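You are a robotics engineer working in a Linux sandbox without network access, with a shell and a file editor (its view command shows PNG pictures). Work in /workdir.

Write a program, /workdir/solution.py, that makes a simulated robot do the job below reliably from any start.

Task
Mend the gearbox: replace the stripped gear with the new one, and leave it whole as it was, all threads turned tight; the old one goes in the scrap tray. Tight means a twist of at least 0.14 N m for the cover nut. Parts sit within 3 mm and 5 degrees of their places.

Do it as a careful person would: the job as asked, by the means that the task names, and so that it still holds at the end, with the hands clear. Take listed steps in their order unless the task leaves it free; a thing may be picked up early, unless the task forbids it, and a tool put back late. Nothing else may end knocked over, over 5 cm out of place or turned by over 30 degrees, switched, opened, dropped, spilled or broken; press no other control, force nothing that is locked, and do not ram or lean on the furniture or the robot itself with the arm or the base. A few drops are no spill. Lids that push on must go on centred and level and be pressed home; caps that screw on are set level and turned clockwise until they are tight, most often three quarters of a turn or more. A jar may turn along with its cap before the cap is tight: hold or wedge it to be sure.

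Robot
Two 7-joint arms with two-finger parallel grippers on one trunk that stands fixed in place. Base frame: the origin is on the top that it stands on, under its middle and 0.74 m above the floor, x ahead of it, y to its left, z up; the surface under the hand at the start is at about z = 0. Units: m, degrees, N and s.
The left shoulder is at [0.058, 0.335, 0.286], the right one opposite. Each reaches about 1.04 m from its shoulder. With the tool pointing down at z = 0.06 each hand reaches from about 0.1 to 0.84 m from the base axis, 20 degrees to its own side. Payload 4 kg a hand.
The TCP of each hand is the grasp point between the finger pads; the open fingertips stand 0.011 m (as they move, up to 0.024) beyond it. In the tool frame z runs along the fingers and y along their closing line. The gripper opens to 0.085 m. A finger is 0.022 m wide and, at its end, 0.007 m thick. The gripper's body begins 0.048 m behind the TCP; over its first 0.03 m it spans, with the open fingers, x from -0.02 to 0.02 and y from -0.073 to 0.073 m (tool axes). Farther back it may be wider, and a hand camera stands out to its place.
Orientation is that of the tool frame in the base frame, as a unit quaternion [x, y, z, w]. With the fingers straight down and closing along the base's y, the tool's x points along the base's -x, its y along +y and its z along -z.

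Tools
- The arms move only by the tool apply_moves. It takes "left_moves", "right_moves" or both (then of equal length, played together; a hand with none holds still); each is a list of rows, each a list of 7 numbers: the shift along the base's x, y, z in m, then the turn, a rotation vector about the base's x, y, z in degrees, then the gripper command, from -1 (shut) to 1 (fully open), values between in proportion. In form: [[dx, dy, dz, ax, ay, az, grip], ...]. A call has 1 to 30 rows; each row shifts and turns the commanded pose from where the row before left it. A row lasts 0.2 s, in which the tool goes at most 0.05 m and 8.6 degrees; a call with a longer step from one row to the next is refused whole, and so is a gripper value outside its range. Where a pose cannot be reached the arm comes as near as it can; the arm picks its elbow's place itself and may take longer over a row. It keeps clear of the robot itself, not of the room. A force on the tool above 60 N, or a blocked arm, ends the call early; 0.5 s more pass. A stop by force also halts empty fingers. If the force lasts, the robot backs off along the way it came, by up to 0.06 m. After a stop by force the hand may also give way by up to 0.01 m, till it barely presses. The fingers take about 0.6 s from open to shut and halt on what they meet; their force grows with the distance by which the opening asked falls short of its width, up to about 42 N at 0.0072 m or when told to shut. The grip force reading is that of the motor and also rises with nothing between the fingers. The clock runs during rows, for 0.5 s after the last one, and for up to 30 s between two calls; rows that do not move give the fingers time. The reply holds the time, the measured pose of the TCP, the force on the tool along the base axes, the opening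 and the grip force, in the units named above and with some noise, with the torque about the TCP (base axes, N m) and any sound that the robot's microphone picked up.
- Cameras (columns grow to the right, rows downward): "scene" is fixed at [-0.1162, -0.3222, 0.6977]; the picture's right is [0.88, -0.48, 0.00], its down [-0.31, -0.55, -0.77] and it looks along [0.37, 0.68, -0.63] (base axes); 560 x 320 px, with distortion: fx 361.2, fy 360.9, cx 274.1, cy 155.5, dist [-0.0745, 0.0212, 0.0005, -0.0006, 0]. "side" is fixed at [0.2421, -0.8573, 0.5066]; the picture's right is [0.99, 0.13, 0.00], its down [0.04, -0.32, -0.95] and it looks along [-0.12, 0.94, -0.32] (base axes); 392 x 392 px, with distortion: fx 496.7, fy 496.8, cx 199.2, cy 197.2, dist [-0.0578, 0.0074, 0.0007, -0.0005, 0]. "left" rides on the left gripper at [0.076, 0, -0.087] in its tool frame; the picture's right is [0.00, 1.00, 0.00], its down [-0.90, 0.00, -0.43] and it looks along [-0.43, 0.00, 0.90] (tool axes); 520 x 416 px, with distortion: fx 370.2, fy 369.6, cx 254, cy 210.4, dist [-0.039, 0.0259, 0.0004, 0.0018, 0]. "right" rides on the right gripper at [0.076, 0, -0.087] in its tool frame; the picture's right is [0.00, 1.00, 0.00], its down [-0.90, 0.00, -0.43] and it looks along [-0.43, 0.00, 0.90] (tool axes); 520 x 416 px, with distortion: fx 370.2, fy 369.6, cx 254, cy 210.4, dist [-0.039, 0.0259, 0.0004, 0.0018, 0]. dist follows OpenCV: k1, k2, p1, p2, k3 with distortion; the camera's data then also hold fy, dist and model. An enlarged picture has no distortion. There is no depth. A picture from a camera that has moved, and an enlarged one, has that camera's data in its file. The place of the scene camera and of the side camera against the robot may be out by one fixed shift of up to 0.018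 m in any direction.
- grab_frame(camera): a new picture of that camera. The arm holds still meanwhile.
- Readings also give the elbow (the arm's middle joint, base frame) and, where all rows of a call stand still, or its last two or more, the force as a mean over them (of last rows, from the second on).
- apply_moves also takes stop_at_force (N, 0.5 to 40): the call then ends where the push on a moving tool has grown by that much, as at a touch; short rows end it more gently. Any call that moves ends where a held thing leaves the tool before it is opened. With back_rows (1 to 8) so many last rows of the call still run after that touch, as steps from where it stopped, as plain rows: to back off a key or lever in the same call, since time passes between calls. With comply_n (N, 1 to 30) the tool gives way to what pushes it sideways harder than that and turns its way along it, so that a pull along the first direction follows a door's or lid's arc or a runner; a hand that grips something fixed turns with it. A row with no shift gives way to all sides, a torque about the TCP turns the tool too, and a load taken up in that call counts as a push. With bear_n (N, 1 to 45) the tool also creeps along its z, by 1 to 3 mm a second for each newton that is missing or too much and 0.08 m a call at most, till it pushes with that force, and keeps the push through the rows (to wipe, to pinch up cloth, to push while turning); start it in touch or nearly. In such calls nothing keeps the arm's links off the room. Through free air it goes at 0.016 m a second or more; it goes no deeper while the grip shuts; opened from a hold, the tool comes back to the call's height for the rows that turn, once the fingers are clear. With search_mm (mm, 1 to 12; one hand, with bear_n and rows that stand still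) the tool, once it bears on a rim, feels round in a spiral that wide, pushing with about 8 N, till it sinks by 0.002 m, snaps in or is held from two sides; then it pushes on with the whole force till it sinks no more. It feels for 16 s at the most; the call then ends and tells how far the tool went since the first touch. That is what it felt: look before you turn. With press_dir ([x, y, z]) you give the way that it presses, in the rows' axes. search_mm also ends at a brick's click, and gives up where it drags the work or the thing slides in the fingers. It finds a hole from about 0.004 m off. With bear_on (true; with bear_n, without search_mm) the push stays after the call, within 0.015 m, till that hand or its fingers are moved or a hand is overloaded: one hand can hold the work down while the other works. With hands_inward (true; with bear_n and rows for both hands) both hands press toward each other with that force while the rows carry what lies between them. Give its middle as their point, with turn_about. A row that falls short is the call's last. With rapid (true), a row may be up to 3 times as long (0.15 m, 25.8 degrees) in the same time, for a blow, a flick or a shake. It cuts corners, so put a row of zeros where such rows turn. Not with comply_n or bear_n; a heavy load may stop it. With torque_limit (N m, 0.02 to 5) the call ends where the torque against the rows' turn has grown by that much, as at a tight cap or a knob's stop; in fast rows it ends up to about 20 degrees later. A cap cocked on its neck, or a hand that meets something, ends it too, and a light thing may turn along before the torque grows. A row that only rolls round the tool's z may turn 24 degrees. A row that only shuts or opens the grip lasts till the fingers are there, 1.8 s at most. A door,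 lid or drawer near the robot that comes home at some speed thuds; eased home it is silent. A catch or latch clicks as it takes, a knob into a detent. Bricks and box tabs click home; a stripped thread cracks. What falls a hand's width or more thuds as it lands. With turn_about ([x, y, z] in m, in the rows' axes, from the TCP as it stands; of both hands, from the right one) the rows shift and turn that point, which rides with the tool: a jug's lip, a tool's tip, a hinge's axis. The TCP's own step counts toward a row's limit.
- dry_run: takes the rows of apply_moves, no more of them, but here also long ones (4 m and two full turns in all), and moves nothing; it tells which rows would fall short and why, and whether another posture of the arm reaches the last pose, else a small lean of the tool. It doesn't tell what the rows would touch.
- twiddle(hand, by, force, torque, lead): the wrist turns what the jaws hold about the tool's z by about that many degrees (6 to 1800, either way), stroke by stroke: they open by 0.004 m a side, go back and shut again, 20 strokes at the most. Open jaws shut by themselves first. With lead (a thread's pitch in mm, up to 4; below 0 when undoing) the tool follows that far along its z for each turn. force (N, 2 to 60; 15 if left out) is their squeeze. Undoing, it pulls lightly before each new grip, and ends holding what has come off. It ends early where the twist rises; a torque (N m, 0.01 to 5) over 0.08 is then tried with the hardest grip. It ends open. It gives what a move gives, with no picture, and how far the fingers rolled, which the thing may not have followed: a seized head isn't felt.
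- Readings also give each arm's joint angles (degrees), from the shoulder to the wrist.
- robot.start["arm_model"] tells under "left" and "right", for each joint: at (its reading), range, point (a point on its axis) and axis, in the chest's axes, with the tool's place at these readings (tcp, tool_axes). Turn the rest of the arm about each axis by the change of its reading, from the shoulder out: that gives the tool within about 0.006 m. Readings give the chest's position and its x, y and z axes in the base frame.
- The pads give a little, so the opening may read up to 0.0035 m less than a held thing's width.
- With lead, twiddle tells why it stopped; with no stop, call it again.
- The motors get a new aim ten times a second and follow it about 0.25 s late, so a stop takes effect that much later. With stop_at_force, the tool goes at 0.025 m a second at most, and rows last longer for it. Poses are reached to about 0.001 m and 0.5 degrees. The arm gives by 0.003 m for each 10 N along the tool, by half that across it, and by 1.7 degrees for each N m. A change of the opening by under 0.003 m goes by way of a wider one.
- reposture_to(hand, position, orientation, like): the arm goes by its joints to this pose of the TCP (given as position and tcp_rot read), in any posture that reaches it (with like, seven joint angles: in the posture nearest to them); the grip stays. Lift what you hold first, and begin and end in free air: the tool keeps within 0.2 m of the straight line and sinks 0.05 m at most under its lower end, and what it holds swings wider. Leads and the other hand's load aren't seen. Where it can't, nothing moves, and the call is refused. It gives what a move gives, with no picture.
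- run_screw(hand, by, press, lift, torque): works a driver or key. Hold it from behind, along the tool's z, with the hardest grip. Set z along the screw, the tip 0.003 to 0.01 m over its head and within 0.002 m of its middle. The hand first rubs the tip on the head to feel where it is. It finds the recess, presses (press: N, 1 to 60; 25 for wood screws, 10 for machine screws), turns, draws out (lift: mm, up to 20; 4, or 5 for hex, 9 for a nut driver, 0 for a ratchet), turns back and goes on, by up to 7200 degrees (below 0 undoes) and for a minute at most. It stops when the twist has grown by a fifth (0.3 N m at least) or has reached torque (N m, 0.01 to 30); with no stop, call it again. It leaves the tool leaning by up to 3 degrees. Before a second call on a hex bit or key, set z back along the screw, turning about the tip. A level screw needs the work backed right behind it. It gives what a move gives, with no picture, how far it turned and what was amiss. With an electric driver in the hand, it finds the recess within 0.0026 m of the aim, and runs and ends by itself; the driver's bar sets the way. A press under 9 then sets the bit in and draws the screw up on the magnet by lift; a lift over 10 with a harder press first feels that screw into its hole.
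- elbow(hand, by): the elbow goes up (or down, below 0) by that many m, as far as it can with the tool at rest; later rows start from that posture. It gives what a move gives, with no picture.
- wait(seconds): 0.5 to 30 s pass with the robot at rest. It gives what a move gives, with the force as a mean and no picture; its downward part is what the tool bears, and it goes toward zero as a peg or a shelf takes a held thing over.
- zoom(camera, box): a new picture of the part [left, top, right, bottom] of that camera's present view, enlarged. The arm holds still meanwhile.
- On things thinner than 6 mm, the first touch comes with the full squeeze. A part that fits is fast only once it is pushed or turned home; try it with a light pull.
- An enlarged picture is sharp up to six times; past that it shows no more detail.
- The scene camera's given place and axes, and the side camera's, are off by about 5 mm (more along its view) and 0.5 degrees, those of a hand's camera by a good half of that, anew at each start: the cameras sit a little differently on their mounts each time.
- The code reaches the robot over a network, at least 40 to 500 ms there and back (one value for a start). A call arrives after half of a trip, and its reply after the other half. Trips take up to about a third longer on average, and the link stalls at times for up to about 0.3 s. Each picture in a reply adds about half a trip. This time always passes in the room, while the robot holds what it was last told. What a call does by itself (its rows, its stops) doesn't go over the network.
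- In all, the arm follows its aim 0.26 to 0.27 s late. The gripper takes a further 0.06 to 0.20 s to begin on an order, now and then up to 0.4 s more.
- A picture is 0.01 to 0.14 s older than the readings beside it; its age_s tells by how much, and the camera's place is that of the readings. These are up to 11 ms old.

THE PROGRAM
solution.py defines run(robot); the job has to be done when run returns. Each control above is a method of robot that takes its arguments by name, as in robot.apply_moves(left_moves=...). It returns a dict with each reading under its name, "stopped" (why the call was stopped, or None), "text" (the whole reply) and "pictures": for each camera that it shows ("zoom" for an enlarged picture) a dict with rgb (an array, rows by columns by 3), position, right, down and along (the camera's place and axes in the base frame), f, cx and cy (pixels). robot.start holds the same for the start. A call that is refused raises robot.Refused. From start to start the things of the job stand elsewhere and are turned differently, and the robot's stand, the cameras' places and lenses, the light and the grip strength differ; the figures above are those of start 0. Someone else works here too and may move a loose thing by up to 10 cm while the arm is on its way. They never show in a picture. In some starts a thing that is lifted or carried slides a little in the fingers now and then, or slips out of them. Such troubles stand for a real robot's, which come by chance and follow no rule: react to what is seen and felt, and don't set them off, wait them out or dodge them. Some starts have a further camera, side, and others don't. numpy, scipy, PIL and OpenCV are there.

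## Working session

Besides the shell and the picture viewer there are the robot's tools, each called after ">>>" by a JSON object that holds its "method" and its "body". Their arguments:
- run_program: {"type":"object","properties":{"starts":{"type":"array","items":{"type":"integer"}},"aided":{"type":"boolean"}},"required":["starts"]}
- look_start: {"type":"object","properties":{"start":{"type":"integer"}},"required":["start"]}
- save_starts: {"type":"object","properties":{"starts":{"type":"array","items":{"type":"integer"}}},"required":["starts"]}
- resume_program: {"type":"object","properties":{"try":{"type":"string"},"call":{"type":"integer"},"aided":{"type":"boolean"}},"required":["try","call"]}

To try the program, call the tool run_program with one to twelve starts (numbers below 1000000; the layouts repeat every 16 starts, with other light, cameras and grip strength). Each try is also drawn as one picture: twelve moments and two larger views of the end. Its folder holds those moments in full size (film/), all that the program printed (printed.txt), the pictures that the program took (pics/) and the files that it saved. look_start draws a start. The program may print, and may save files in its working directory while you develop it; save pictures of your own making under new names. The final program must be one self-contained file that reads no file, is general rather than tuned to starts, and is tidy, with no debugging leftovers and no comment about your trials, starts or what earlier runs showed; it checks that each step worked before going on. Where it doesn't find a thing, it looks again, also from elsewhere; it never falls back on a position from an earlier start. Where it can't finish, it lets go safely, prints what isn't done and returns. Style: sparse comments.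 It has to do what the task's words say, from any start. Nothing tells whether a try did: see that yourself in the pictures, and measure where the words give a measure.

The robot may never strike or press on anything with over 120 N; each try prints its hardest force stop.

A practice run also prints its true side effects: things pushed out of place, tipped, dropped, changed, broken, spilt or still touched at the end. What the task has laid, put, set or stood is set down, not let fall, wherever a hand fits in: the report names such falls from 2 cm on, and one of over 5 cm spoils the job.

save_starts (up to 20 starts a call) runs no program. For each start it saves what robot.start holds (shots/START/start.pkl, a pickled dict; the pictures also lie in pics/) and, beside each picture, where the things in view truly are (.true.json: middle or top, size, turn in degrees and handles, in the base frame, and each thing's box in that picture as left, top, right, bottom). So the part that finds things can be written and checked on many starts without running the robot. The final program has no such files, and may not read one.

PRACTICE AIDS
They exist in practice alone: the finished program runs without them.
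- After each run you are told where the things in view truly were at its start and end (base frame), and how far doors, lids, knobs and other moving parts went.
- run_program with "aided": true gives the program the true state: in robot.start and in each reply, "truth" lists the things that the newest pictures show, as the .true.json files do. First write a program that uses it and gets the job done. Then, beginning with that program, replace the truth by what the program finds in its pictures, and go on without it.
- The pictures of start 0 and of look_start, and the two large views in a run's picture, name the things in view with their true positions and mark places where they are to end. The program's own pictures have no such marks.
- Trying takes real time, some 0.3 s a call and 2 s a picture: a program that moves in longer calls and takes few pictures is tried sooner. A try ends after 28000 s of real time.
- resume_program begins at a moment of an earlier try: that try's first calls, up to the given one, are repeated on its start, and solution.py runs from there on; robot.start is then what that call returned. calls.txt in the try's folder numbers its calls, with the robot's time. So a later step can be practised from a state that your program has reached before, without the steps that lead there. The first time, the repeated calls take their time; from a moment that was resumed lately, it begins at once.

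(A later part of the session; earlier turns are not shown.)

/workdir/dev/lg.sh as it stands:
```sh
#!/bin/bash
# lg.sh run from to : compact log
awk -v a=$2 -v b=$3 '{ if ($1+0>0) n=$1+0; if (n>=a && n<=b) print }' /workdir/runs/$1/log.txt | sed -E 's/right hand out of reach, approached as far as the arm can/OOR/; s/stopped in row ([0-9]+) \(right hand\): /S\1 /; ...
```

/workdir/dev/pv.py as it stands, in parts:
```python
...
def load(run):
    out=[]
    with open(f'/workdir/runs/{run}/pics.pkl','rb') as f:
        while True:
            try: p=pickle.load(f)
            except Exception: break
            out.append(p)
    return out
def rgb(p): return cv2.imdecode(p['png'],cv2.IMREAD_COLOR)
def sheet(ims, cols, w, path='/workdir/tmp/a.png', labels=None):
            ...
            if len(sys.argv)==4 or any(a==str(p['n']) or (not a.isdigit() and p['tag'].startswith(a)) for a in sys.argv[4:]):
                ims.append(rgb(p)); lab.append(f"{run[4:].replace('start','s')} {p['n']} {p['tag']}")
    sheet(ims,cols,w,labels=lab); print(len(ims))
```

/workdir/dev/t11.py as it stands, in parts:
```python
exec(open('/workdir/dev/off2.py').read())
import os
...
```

>>> {"method": "run_program", "body": {"starts": [16,21,27,28,29,30,31,34,36,37,40,41], "aided": true}}

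```text
start 16: the program ran to its end; ended at 998 s after 557 calls; force stops 0; side effects: none; picture: runs/035_start16/film.png
truly, at the start (base frame, m): new gear middle [0.262, 0.419, 0.024], turned -95.0 degrees; clutch spindle middle [0.16, 0.173, 0.057], turned -90.0 degrees; gear cover middle [0.16, 0.19, 0.058], turned -90.0 degrees; cover nut middle [0.16, 0.228, 0.069], turned -90.0 degrees; stripped gear middle [0.16, 0.197, 0.046], turned -90.0 degrees; scrap tray top [0.177, 0.039, 0.004], turned -106.0 degrees; gearbox leaflet middle [0.391, 0.153, 0.133], turned -89.0 degrees; scrap tray middle [0.177, 0.039, 0.013], turned -106.0 degrees; former cheek middle [0.213, -0.192, 0.02], turned -88.0 degrees; former cheek middle [0.125, -0.192, 0.02], turned -90.0 degrees; cheek rest middle [0.125, -0.192, 0.009], turned -90.0 degrees; gear block middle [0.17, 0.335, 0.009], turned -90.0 degrees; coil former leaflet middle [0.384, -0.36, 0.133], turned -90.0 degrees
truly, at the end (base frame, m): new gear middle [0.262, 0.419, 0.024], turned -95.0 degrees; clutch spindle middle [0.093, -0.042, 0.031], turned -90.0 degrees; gear cover middle [0.12, -0.069, 0.004], turned -45.0 degrees; cover nut middle [0.062, 0.131, 0.007], turned 56.0 degrees; stripped gear middle [0.153, 0.203, 0.053], turned -94.0 degrees; scrap tray top [0.177, 0.039, 0.004], turned -106.0 degrees; scrap tray middle [0.177, 0.039, 0.013], turned -106.0 degrees; gearbox leaflet middle [0.391, 0.153, 0.133], turned -89.0 degrees; gear block middle [0.17, 0.335, 0.009], turned -90.0 degrees; former cheek middle [0.213, -0.192, 0.02], turned -88.0 degrees; former cheek middle [0.125, -0.192, 0.02], turned -90.0 degrees; cheek rest middle [0.125, -0.192, 0.009], turned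 -90.0 degrees; former cheek middle [0.037, -0.192, 0.02], turned -92.0 degrees
drop stripped gear
The stripped gear has slipped out.
The stripped gear is out of reach.
The stripped gear is out of reach.
The stripped gear is out of reach.
The stripped gear is out of reach.
The stripped gear is out of reach.
The stripped gear is out of reach.
The stripped gear is out of reach.
The stripped gear is out of reach.
The stripped gear is out of reach.
The stripped gear is out of reach.
The stripped gear is out of reach.
The stripped gear is out of reach.
The stripped gear is out of reach.
The stripped gear is out of reach.
Not finished: too much has gone wrong. Not in place: stripped gear, new gear, spindle, cover, nut.
sim 998 s, real 1472 s, 557 calls

start 21: the program ran to its end; ended at 1210 s after 757 calls; force stops 0; side effects: sg worn was dropped, not set down; picture: runs/035_start21/film.png
truly, at the start (base frame, m): new gear middle [0.229, 0.102, 0.024], turned -15.0 degrees; clutch spindle middle [0.16, 0.223, 0.057], turned -90.0 degrees; gear cover middle [0.16, 0.24, 0.058], turned -90.0 degrees; cover nut middle [0.16, 0.278, 0.069], turned -90.0 degrees; stripped gear middle [0.16, 0.247, 0.046], turned -90.0 degrees; scrap tray top [0.071, 0.169, 0.004], turned -8.0 degrees; gearbox leaflet middle [0.385, 0.264, 0.133], turned -88.0 degrees; former cheek middle [0.213, -0.142, 0.02], turned -88.0 degrees; coil former leaflet middle [0.384, -0.31, 0.133], turned -90.0 degrees; former cheek middle [0.125, -0.142, 0.02], turned -90.0 degrees; cheek rest middle [0.125, -0.142, 0.009], turned -90.0 degrees; scrap tray middle [0.071, 0.169, 0.013], turned -8.0 degrees
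truly, at the end (base frame, m): new gear middle [0.229, 0.102, 0.024], turned -15.0 degrees; clutch spindle middle [0.162, 0.058, 0.031], turned -88.0 degrees; gear cover middle [0.162, 0.02, 0.004], turned -91.0 degrees; cover nut middle [0.15, 0.11, 0.007], turned -4.0 degrees; stripped gear middle [0.146, 0.161, 0.017], turned 147.0 degrees; scrap tray top [0.071, 0.169, 0.004], turned -8.0 degrees; scrap tray middle [0.071, 0.169, 0.013], turned -8.0 degrees; gearbox leaflet middle [0.385, 0.264, 0.133], turned -88.0 degrees; gear block middle [0.17, 0.385, 0.009], turned -90.0 degrees; former cheek middle [0.125, -0.142, 0.02], turned -90.0 degrees; former cheek middle [0.213, -0.142, 0.02], turned -88.0 degrees; cheek rest middle [0.125, -0.142, 0.009], turned -90.0 degrees; former cheek middle [0.037, -0.142, 0.02], turned -92.0 degrees
drop cover
The cover has slipped out.
drop stripped gear
The stripped gear has slipped out.
The stripped gear is not where it was.
The stripped gear is not where it was.
The stripped gear is not where it was.
The stripped gear is not where it was.
The stripped gear is not where it was.
The stripped gear is not where it was.
The stripped gear is not where it was.
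The stripped gear is not where it was.
The stripped gear is not where it was.
The stripped gear is not where it was.
The stripped gear is not where it was.
The stripped gear is not where it was.
The stripped gear is not where it was.
Not finished: too much has gone wrong. Not in place: stripped gear, new gear, spindle, cover, nut.
sim 1210 s, real 1653 s, 757 calls

start 27: the program ran to its end; ended at 983 s after 685 calls; force stops 0; side effects: none; picture: runs/035_start27/film.png
truly, at the start (base frame, m): new gear middle [0.081, 0.05, 0.024], turned -161.0 degrees; clutch spindle middle [0.16, 0.173, 0.057], turned -90.0 degrees; gear cover middle [0.16, 0.19, 0.058], turned -90.0 degrees; cover nut middle [0.16, 0.228, 0.069], turned -90.0 degrees; stripped gear middle [0.16, 0.197, 0.046], turned -90.0 degrees; scrap tray top [0.196, 0.071, 0.004], turned -80.0 degrees; gearbox leaflet middle [0.362, 0.207, 0.133], turned -89.0 degrees; scrap tray middle [0.196, 0.071, 0.013], turned -80.0 degrees; former cheek middle [0.213, -0.192, 0.02], turned -88.0 degrees; gear block middle [0.17, 0.335, 0.009], turned -90.0 degrees
truly, at the end (base frame, m): new gear middle [0.16, 0.197, 0.046], turned -170.0 degrees; clutch spindle middle [0.16, 0.172, 0.057], turned -75.0 degrees; gear cover middle [0.159, 0.19, 0.058], turned -90.0 degrees; cover nut middle [0.147, 0.214, 0.069], turned 55.0 degrees; stripped gear middle [0.194, 0.071, 0.028], turned -89.0 degrees; scrap tray top [0.196, 0.071, 0.004], turned -80.0 degrees; scrap tray middle [0.196, 0.071, 0.013], turned -80.0 degrees; gearbox leaflet middle [0.362, 0.207, 0.133], turned -89.0 degrees; gear block middle [0.17, 0.335, 0.009], turned -90.0 degrees; former cheek middle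 [0.213, -0.192, 0.02], turned -88.0 degrees; former cheek middle [0.125, -0.192, 0.02], turned -90.0 degrees; cheek rest middle [0.125, -0.192, 0.009], turned -90.0 degrees; former cheek middle [0.037, -0.192, 0.02], turned -92.0 degrees
drop new gear
The new gear has slipped out.
drop nut
The nut has slipped out.
The nut is out of reach.
The nut is out of reach.
The nut is out of reach.
The nut is out of reach.
The nut is out of reach.
The nut is out of reach.
The nut is out of reach.
The nut is out of reach.
The nut is out of reach.
The nut is out of reach.
The nut is out of reach.
The nut is out of reach.
The nut is out of reach.
Not finished: too much has gone wrong. Not in place: nut.
sim 983 s, real 1514 s, 685 calls

start 28: the program ran to its end; ended at 1656 s after 881 calls; force stops 0; side effects: none; picture: runs/035_start28/film.png
truly, at the start (base frame, m): new gear middle [0.264, 0.421, 0.024], turned 65.0 degrees; clutch spindle middle [0.16, 0.173, 0.057], turned -90.0 degrees; gear cover middle [0.16, 0.19, 0.058], turned -90.0 degrees; cover nut middle [0.16, 0.228, 0.069], turned -90.0 degrees; stripped gear middle [0.16, 0.197, 0.046], turned -90.0 degrees; scrap tray top [0.189, 0.03, 0.004], turned -87.0 degrees; gearbox leaflet middle [0.354, 0.138, 0.133], turned -92.0 degrees; scrap tray middle [0.189, 0.03, 0.013], turned -87.0 degrees; gear block middle [0.17, 0.335, 0.009], turned -90.0 degrees; former cheek middle [0.213, -0.192, 0.02], turned -88.0 degrees
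truly, at the end (base frame, m): new gear middle [0.16, 0.197, 0.046], turned 19.0 degrees; clutch spindle middle [0.16, 0.173, 0.057], turned -117.0 degrees; gear cover middle [0.16, 0.19, 0.058], turned -90.0 degrees; cover nut middle [0.065, 0.125, 0.007], turned -105.0 degrees; stripped gear middle [0.189, 0.029, 0.028], turned -90.0 degrees; scrap tray top [0.189, 0.03, 0.004], turned -87.0 degrees; scrap tray middle [0.189, 0.03, 0.013], turned -87.0 degrees; gearbox leaflet middle [0.354, 0.138, 0.133], turned -92.0 degrees; gear block middle [0.17, 0.335, 0.009], turned -90.0 degrees; former cheek middle [0.037, -0.192, 0.02], turned -92.0 degrees; former cheek middle [0.125, -0.192, 0.02], turned -90.0 degrees; cheek rest middle [0.125, -0.192, 0.009], turned -90.0 degrees; former cheek middle [0.213, -0.192, 0.02], turned -88.0 degrees
drop nut
The nut has slipped out.
No hold on the nut.
The nut is out of reach.
The nut is out of reach.
The nut does not run down its thread.
The nut does not go home.
The nut is out of reach.
drop nut
The nut has slipped out.
The nut is out of reach.
The nut is out of reach.
The nut is out of reach.
The nut is out of reach.
The nut does not run down its thread.
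The nut does not go home.
drop nut
The nut has slipped out.
Not finished: too much has gone wrong. Not in place: cover, nut.
sim 1655 s, real 2238 s, 881 calls

start 29: the program ran to its end; ended at 877 s after 539 calls; force stops 0; side effects: none; picture: runs/035_start29/film.png
truly, at the start (base frame, m): new gear middle [0.245, 0.164, 0.024], turned -144.0 degrees; clutch spindle middle [0.16, 0.173, 0.057], turned -90.0 degrees; gear cover middle [0.16, 0.19, 0.058], turned -90.0 degrees; cover nut middle [0.16, 0.228, 0.069], turned -90.0 degrees; stripped gear middle [0.16, 0.197, 0.046], turned -90.0 degrees; scrap tray top [0.169, 0.017, 0.004], turned -91.0 degrees; gearbox leaflet middle [0.384, 0.19, 0.133], turned -90.0 degrees; scrap tray middle [0.169, 0.017, 0.013], turned -91.0 degrees
truly, at the end (base frame, m): new gear middle [0.206, 0.114, 0.02], turned -114.0 degrees; clutch spindle middle [0.271, 0.119, 0.012], turned 167.0 degrees; gear cover middle [0.25, -0.07, 0.004], turned -90.0 degrees; cover nut middle [0.059, 0.13, 0.007], turned 58.0 degrees; stripped gear middle [0.16, 0.197, 0.046], turned -90.0 degrees; scrap tray top [0.169, 0.017, 0.004], turned -91.0 degrees; scrap tray middle [0.169, 0.017, 0.013], turned -91.0 degrees; gearbox leaflet middle [0.384, 0.19, 0.133], turned -90.0 degrees; gear block middle [0.17, 0.335, 0.009], turned -90.0 degrees; former cheek middle [0.213, -0.192, 0.02], turned -88.0 degrees; former cheek middle [0.125, -0.192, 0.02], turned -90.0 degrees; cheek rest middle [0.125, -0.192, 0.009], turned -90.0 degrees; former cheek middle [0.037, -0.192, 0.02], turned -92.0 degrees
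drop spindle
The spindle has slipped out.
The spindle is out of reach.
The spindle is out of reach.
The spindle is out of reach.
The spindle is out of reach.
The spindle is out of reach.
The spindle is out of reach.
The spindle is out of reach.
The spindle is out of reach.
The spindle is out of reach.
The spindle is out of reach.
The spindle is out of reach.
The spindle is out of reach.
The spindle is out of reach.
The spindle is out of reach.
Not finished: too much has gone wrong. Not in place: stripped gear, new gear, spindle, cover, nut.
sim 877 s, real 1346 s, 539 calls

start 30: the program ran to its end; ended at 1994 s after 1629 calls; force stops 0; side effects: none; picture: runs/035_start30/film.png
truly, at the start (base frame, m): new gear middle [0.066, 0.245, 0.024], turned -143.0 degrees; clutch spindle middle [0.16, 0.173, 0.057], turned -90.0 degrees; gear cover middle [0.16, 0.19, 0.058], turned -90.0 degrees; cover nut middle [0.16, 0.228, 0.069], turned -90.0 degrees; scrap tray top [0.121, 0.0, 0.004], turned -64.0 degrees; gearbox leaflet middle [0.367, 0.194, 0.133], turned -88.0 degrees; scrap tray middle [0.121, 0.0, 0.013], turned -64.0 degrees; former cheek middle [0.213, -0.192, 0.02], turned -88.0 degrees; former cheek middle [0.125, -0.192, 0.02], turned -90.0 degrees; gear block middle [0.17, 0.335, 0.009], turned -90.0 degrees; cheek rest middle [0.125, -0.192, 0.009], turned -90.0 degrees
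truly, at the end (base frame, m): new gear middle [0.16, 0.197, 0.046], turned -173.0 degrees; clutch spindle middle [0.235, 0.273, 0.011], turned -169.0 degrees; gear cover middle [0.21, 0.062, 0.004], turned -90.0 degrees; cover nut middle [0.059, 0.13, 0.007], turned 56.0 degrees; stripped gear middle [0.125, -0.003, 0.028], turned -46.0 degrees; scrap tray top [0.125, -0.004, 0.004], turned -65.0 degrees; gear block middle [0.17, 0.335, 0.009], turned -90.0 degrees; gearbox leaflet middle [0.367, 0.194, 0.133], turned -88.0 degrees; scrap tray middle [0.125, -0.004, 0.013], turned -65.0 degrees
There is no way to put the new gear down.
drop spindle
The spindle has slipped out.
The hand was stopped on its way.
The hand was stopped on its way.
The hand was stopped on its way.
The hand was stopped on its way.
The spindle does not come down to the bench.
The spindle does not come down to the bench.
The spindle has slipped out.
Not finished: too much has gone wrong. Not in place: spindle, cover, nut.
sim 1994 s, real 3118 s, 1629 calls

start 31: the program ran to its end; ended at 1449 s after 1029 calls; force stops 0; side effects: none; picture: runs/035_start31/film.png
truly, at the start (base frame, m): new gear middle [0.06, 0.141, 0.024], turned 34.0 degrees; clutch spindle middle [0.16, 0.173, 0.057], turned -90.0 degrees; gear cover middle [0.16, 0.19, 0.058], turned -90.0 degrees; cover nut middle [0.16, 0.228, 0.069], turned -90.0 degrees; stripped gear middle [0.16, 0.197, 0.046], turned -90.0 degrees; scrap tray top [0.13, 0.023, 0.004], turned -67.0 degrees; gearbox leaflet middle [0.362, 0.169, 0.133], turned -96.0 degrees; scrap tray middle [0.13, 0.023, 0.013], turned -67.0 degrees; gear block middle [0.17, 0.335, 0.009], turned -90.0 degrees
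truly, at the end (base frame, m): new gear middle [0.16, 0.197, 0.046], turned 34.0 degrees; clutch spindle middle [0.16, 0.172, 0.057], turned -143.0 degrees; gear cover middle [0.213, -0.006, 0.017], turned -111.0 degrees; cover nut middle [0.2, 0.09, 0.007], turned 83.0 degrees; stripped gear middle [0.131, 0.024, 0.028], turned -91.0 degrees; scrap tray top [0.13, 0.023, 0.004], turned -67.0 degrees; gearbox leaflet middle [0.362, 0.169, 0.133], turned -96.0 degrees; scrap tray middle [0.13, 0.023, 0.013], turned -67.0 degrees; gear block middle [0.17, 0.335, 0.009], turned -90.0 degrees; former cheek middle [0.213, -0.192, 0.02], turned -88.0 degrees; former cheek middle [0.125, -0.192, 0.02], turned -90.0 degrees; cheek rest middle [0.125, -0.192, 0.009], turned -90.0 degrees; former cheek middle [0.037, -0.192, 0.02], turned -92.0 degrees
drop nut
The nut has slipped out.
drop spindle
The spindle has slipped out.
The cover has slipped out.
The cover is out of reach.
The cover is out of reach.
The cover is out of reach.
The cover is out of reach.
The cover is out of reach.
The cover is out of reach.
The cover is out of reach.
The cover is out of reach.
The cover is out of reach.
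The cover is out of reach.
The cover is out of reach.
The cover is out of reach.
Not finished: too much has gone wrong. Not in place: cover, nut.
sim 1449 s, real 2134 s, 1029 calls

start 34: the program ran to its end; ended at 977 s after 602 calls; force stops 0; side effects: none; picture: runs/035_start34/film.png
truly, at the start (base frame, m): new gear middle [0.241, 0.186, 0.024], turned 70.0 degrees; clutch spindle middle [0.16, 0.173, 0.057], turned -90.0 degrees; gear cover middle [0.16, 0.19, 0.058], turned -90.0 degrees; cover nut middle [0.16, 0.228, 0.069], turned -90.0 degrees; stripped gear middle [0.16, 0.197, 0.046], turned -90.0 degrees; scrap tray top [0.044, 0.172, 0.004], turned -12.0 degrees; gearbox leaflet middle [0.391, 0.178, 0.133], turned -90.0 degrees; former cheek middle [0.213, -0.192, 0.02], turned -88.0 degrees; former cheek middle [0.125, -0.192, 0.02], turned -90.0 degrees
truly, at the end (base frame, m): new gear middle [0.16, 0.197, 0.046], turned 85.0 degrees; clutch spindle middle [0.16, 0.173, 0.057], turned -27.0 degrees; gear cover middle [0.16, 0.191, 0.058], turned -90.0 degrees; cover nut middle [0.16, 0.228, 0.069], turned 39.0 degrees; stripped gear middle [0.069, 0.17, 0.024], turned -83.0 degrees; scrap tray top [0.044, 0.172, 0.004], turned -12.0 degrees; scrap tray middle [0.044, 0.172, 0.013], turned -12.0 degrees; gear block middle [0.17, 0.335, 0.009], turned -90.0 degrees; gearbox leaflet middle [0.391, 0.178, 0.133], turned -90.0 degrees; former cheek middle [0.125, -0.192, 0.02], turned -90.0 degrees; former cheek middle [0.213, -0.192, 0.02], turned -88.0 degrees; cheek rest middle [0.125, -0.192, 0.009], turned -90.0 degrees; former cheek middle [0.037, -0.192, 0.02], turned -92.0 degrees
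drop spindle
The spindle has slipped out.
drop spindle
The spindle has slipped out.
drop spindle
The spindle has slipped out.
The spindle does not come down to the bench.
The gearbox is mended.
sim 977 s, real 1510 s, 602 calls

start 36: the program ran to its end; ended at 903 s after 494 calls; force stops 0; side effects: none; picture: runs/035_start36/film.png
truly, at the start (base frame, m): new gear middle [0.05, 0.146, 0.024], turned -16.0 degrees; clutch spindle middle [0.16, 0.173, 0.057], turned -90.0 degrees; gear cover middle [0.16, 0.19, 0.058], turned -90.0 degrees; cover nut middle [0.16, 0.228, 0.069], turned -90.0 degrees; stripped gear middle [0.16, 0.197, 0.046], turned -90.0 degrees; scrap tray top [0.123, 0.037, 0.004], turned -91.0 degrees; gearbox leaflet middle [0.36, 0.206, 0.133], turned -85.0 degrees; scrap tray middle [0.123, 0.037, 0.013], turned -91.0 degrees; former cheek middle [0.213, -0.192, 0.02], turned -88.0 degrees; former cheek middle [0.125, -0.192, 0.02], turned -90.0 degrees; cheek rest middle [0.125, -0.192, 0.009], turned -90.0 degrees; coil former leaflet middle [0.384, -0.36, 0.133], turned -90.0 degrees
truly, at the end (base frame, m): new gear middle [0.05, 0.146, 0.024], turned -16.0 degrees; clutch spindle middle [0.16, 0.173, 0.057], turned -90.0 degrees; gear cover middle [0.16, 0.19, 0.058], turned -90.0 degrees; cover nut middle [0.204, 0.124, 0.007], turned 51.0 degrees; stripped gear middle [0.16, 0.197, 0.046], turned -90.0 degrees; scrap tray top [0.123, 0.037, 0.004], turned -91.0 degrees; gearbox leaflet middle [0.36, 0.206, 0.133], turned -85.0 degrees; scrap tray middle [0.123, 0.037, 0.013], turned -91.0 degrees; gear block middle [0.17, 0.335, 0.009], turned -90.0 degrees; former cheek middle [0.213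, -0.192, 0.02], turned -88.0 degrees; former cheek middle [0.125, -0.192, 0.02], turned -90.0 degrees; cheek rest middle [0.125, -0.192, 0.009], turned -90.0 degrees; former cheek middle [0.037, -0.192, 0.02], turned -92.0 degrees
drop nut
The nut has slipped out.
The nut is out of reach.
The nut is out of reach.
The nut is out of reach.
The nut is out of reach.
The nut is out of reach.
The nut is out of reach.
The nut is out of reach.
The nut is out of reach.
The nut is out of reach.
The nut is out of reach.
The nut is out of reach.
The nut is out of reach.
The nut is out of reach.
The nut is out of reach.
Not finished: too much has gone wrong. Not in place: stripped gear, new gear, spindle, cover, nut.
sim 903 s, real 1280 s, 494 calls

start 37: the program ran to its end; ended at 997 s after 655 calls; force stops 0; side effects: none; picture: runs/035_start37/film.png
truly, at the start (base frame, m): new gear middle [0.229, 0.102, 0.024], turned -15.0 degrees; clutch spindle middle [0.16, 0.223, 0.057], turned -90.0 degrees; gear cover middle [0.16, 0.24, 0.058], turned -90.0 degrees; cover nut middle [0.16, 0.278, 0.069], turned -90.0 degrees; stripped gear middle [0.16, 0.247, 0.046], turned -90.0 degrees; scrap tray top [0.071, 0.169, 0.004], turned -8.0 degrees; gearbox leaflet middle [0.385, 0.264, 0.133], turned -88.0 degrees; former cheek middle [0.213, -0.142, 0.02], turned -88.0 degrees; coil former leaflet middle [0.384, -0.31, 0.133], turned -90.0 degrees
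truly, at the end (base frame, m): new gear middle [0.16, 0.247, 0.046], turned -16.0 degrees; clutch spindle middle [0.246, 0.199, 0.011], turned 12.0 degrees; gear cover middle [0.159, 0.0, 0.004], turned -90.0 degrees; cover nut middle [0.153, 0.095, 0.01], turned -127.0 degrees; stripped gear middle [0.074, 0.187, 0.024], turned -87.0 degrees; scrap tray top [0.071, 0.169, 0.004], turned -8.0 degrees; gearbox leaflet middle [0.385, 0.264, 0.133], turned -88.0 degrees; scrap tray middle [0.071, 0.169, 0.013], turned -8.0 degrees; gear block middle [0.17, 0.385, 0.009], turned -90.0 degrees; former cheek middle [0.213, -0.142, 0.02], turned -88.0 degrees; former cheek middle [0.125, -0.142, 0.02], turned -90.0 degrees; cheek rest middle [0.125, -0.142, 0.009], turned -90.0 degrees; former cheek middle [0.037, -0.142, 0.02], turned -92.0 degrees
drop spindle
The spindle has slipped out.
drop spindle
The spindle has slipped out.
py", line 890, in inspect
    if next(self.circle(point, gap), None) is not None:
       ~~~~^^^^^^^^^^^^^^^^^^^^^^^^^^^^^^^
  File "solution.py", line 866, in circle
    shots, taken, ground = [], [], self.terrain()
                                   ~~~~~~~~~~~~^^
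  File "solution.py", line 790, in terrain
    ground.add_solid(frame(solid.corners))
    ~~~~~~~~~~~~~~~~^^^^^^^^^^^^^^^^^^^^^^
  File "solution.py", line 256, in add_solid
    self.add(cells, (-beyond[:, roof] / planes[roof, 2]).min(1) * (beyond[:, walls] <= 0).all(1))
                    ~~~~~~~~~~~~~~~~~~~~~~~~~~~~~~~~~~~~~~~~^^^
    return umr_minimum(a, axis, None, out, keepdims, initial, where)
ValueError: zero-size array to reduction operation minimum which has no identity

sim 997 s, real 1460 s, 655 calls

start 40: the program ran to its end; ended at 1903 s after 1152 calls; force stops 0; side effects: none; picture: runs/035_start40/film.png
truly, at the start (base frame, m): new gear middle [0.242, 0.301, 0.024], turned -83.0 degrees; clutch spindle middle [0.16, 0.173, 0.057], turned -90.0 degrees; gear cover middle [0.16, 0.19, 0.058], turned -90.0 degrees; cover nut middle [0.16, 0.228, 0.069], turned -90.0 degrees; stripped gear middle [0.16, 0.197, 0.046], turned -90.0 degrees; scrap tray top [0.175, 0.06, 0.004], turned 11.0 degrees; gearbox leaflet middle [0.384, 0.19, 0.133], turned -90.0 degrees; scrap tray middle [0.175, 0.06, 0.013], turned 11.0 degrees; former cheek middle [0.213, -0.192, 0.02], turned -88.0 degrees
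truly, at the end (base frame, m): new gear middle [0.16, 0.197, 0.046], turned -74.0 degrees; clutch spindle middle [0.16, 0.172, 0.057], turned -155.0 degrees; gear cover middle [0.16, 0.19, 0.058], turned -91.0 degrees; cover nut middle [0.23, 0.209, 0.007], turned -73.0 degrees; stripped gear middle [0.182, 0.069, 0.024], turned -98.0 degrees; scrap tray top [0.175, 0.06, 0.004], turned 11.0 degrees; gearbox leaflet middle [0.384, 0.19, 0.133], turned -90.0 degrees; gear block middle [0.17, 0.335, 0.009], turned -90.0 degrees; scrap tray middle [0.175, 0.06, 0.013], turned 11.0 degrees; former cheek middle [0.213, -0.192, 0.02], turned -88.0 degrees
drop stripped gear
The stripped gear has slipped out.
drop nut
The nut has slipped out.
No hold on the nut.
The nut does not run down its thread.
The nut does not go home.
drop cover
The cover has slipped out.
The nut is out of reach.
There is no room to turn the nut.
No hold on the nut.
The nut does not run down its thread.
The nut does not go home.
The nut is out of reach.
There is no room to turn the nut.
No hold on the nut.
The nut does not run down its thread.
Not finished: too much has gone wrong. Not in place: nut.
sim 1902 s, real 2644 s, 1152 calls

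start 41: the program ran to its end; ended at 913 s after 551 calls; force stops 0; side effects: none; picture: runs/035_start41/film.png
truly, at the start (base frame, m): new gear middle [0.041, 0.111, 0.024], turned -163.0 degrees; clutch spindle middle [0.16, 0.173, 0.057], turned -90.0 degrees; gear cover middle [0.16, 0.19, 0.058], turned -90.0 degrees; cover nut middle [0.16, 0.228, 0.069], turned -90.0 degrees; stripped gear middle [0.16, 0.197, 0.046], turned -90.0 degrees; scrap tray top [0.14, 0.022, 0.004], turned -74.0 degrees; gearbox leaflet middle [0.36, 0.202, 0.133], turned -92.0 degrees; scrap tray middle [0.14, 0.022, 0.013], turned -74.0 degrees; former cheek middle [0.213, -0.192, 0.02], turned -88.0 degrees; gear block middle [0.17, 0.335, 0.009], turned -90.0 degrees
truly, at the end (base frame, m): new gear middle [0.041, 0.111, 0.024], turned -163.0 degrees; clutch spindle middle [0.16, 0.173, 0.057], turned -90.0 degrees; gear cover middle [0.227, -0.024, 0.004], turned -80.0 degrees; cover nut middle [0.1, 0.121, 0.007], turned 1.0 degrees; stripped gear middle [0.16, 0.197, 0.046], turned -90.0 degrees; scrap tray top [0.14, 0.022, 0.004], turned -74.0 degrees; gearbox leaflet middle [0.36, 0.202, 0.133], turned -92.0 degrees; scrap tray middle [0.14, 0.022, 0.013], turned -74.0 degrees; gear block middle [0.17, 0.335, 0.009], turned -90.0 degrees; former cheek middle [0.213, -0.192, 0.02], turned -88.0 degrees; former cheek middle [0.125, -0.192, 0.02], turned -90.0 degrees; cheek rest middle [0.125, -0.192, 0.009], turned -90.0 degrees; former cheek middle [0.037, -0.192, 0.02], turned -92.0 degrees
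The cover has slipped out.
The cover is out of reach.
The cover is out of reach.
The cover is out of reach.
The cover is out of reach.
The cover is out of reach.
The cover is out of reach.
The cover is out of reach.
The cover is out of reach.
The cover is out of reach.
The cover is out of reach.
The cover is out of reach.
The cover is out of reach.
The cover is out of reach.
The cover is out of reach.
Not finished: too much has gone wrong. Not in place: stripped gear, new gear, spindle, cover, nut.
sim 912 s, real 1393 s, 551 calls
```

```bash
cd /workdir; cat > dev/last.py <<'E'
import sys; sys.path.insert(0,'/workdir/dev')
from pv import *
ims=[];lab=[]
for d in sorted(glob.glob('/workdir/runs/'+sys.argv[1])):
    run=d.split('/')[-1]; ps=[p for p in load(run) if p['tag'].startswith('inspect')]
    for p in ps[-2:]: ims.append(rgb(p)); lab.append(f"{run[4:].replace('start','s')} {p['n']} {p['tag']}")
sheet(ims,6,300,labels=lab)
E
python3 dev/last.py '035_*'; for s in 41 31; do n=$(grep -B1 "TROUBLE the cover has slipped" runs/035_start$s/log.txt | grep -o "^[0-9]*" | head -1); dev/lg.sh 035_start$s $((n-7)) $n 200 | sed -E 's/F\[[^]]*\] M\[[^]]*\]//'; done
```

```text
115 app1 t240.1 [161.1 191.1 75.6] y-269.4 l-0.1  w66.0 g0  
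116 app1 t241.0 [159.9 189.4 74.0] y-269.4 l-0.1  w66.0 g0  
117 app1 t241.9 [160.4 190.1 76.0] y-269.4 l-0.1  w66.0 g0  
118 app1 t243.7 [160.3 190.0 75.9] y-269.4 l-0.1  w53.9 g28  
119 pic held cover
# held cover 0.59 err [0.4, 0.1, -0.2] t1/0 change [0.2, -0.0, 0.2]
120 app10 t246.9 [161.5 190.1 114.0] y-269.4 l-0.1  w53.9 g28 stop=10 cover[161, 190, 96] y-90 t0 
# == set down cover
121 dry ok
122 app17 t252.1 [219.1 -34.7 113.6] y-269.7 l-0.6  w0.0 g23  cover[227, -24, 4] y-80 t0 coil [384, -360, 133] y-90 t0 S15 the held thing left the tool
# TROUBLE the cover has slipped out
322 app1 t493.3 [189.6 -79.1 51.6] y-239.3 l0.1  w66.7 g0  
323 app7 t495.3 [190.8 -78.4 19.8] y-239.3 l0.2  w66.7 g0 stop=4 
324 app1 t496.0 [189.9 -79.5 21.6] y-239.4 l0.1  w66.7 g0  
325 app1 t497.8 [189.3 -79.5 21.8] y-239.6 l-0.1  w54.2 g41  cover[189, -79, 4] y-59 t0 
326 pic held cover
# held cover 0.70 err [-0.1, 0.0, 0.2] t0/0 change [-0.5, 0.2, -0.2]
327 app3 t499.1 [189.5 -80.0 31.7] y-239.6 l-0.1  w54.2 g41 stop=10 cover[189, -79, 14] y-59 t0 
# == seat cover
328 dry ok
329 app19 t502.0 [183.0 -22.6 114.1] y-246.4 l0.3  w0.0 g33  cover[213, -6, 17] y-111 t30 S10 the held thing left the tool
# TROUBLE the cover has slipped out
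```

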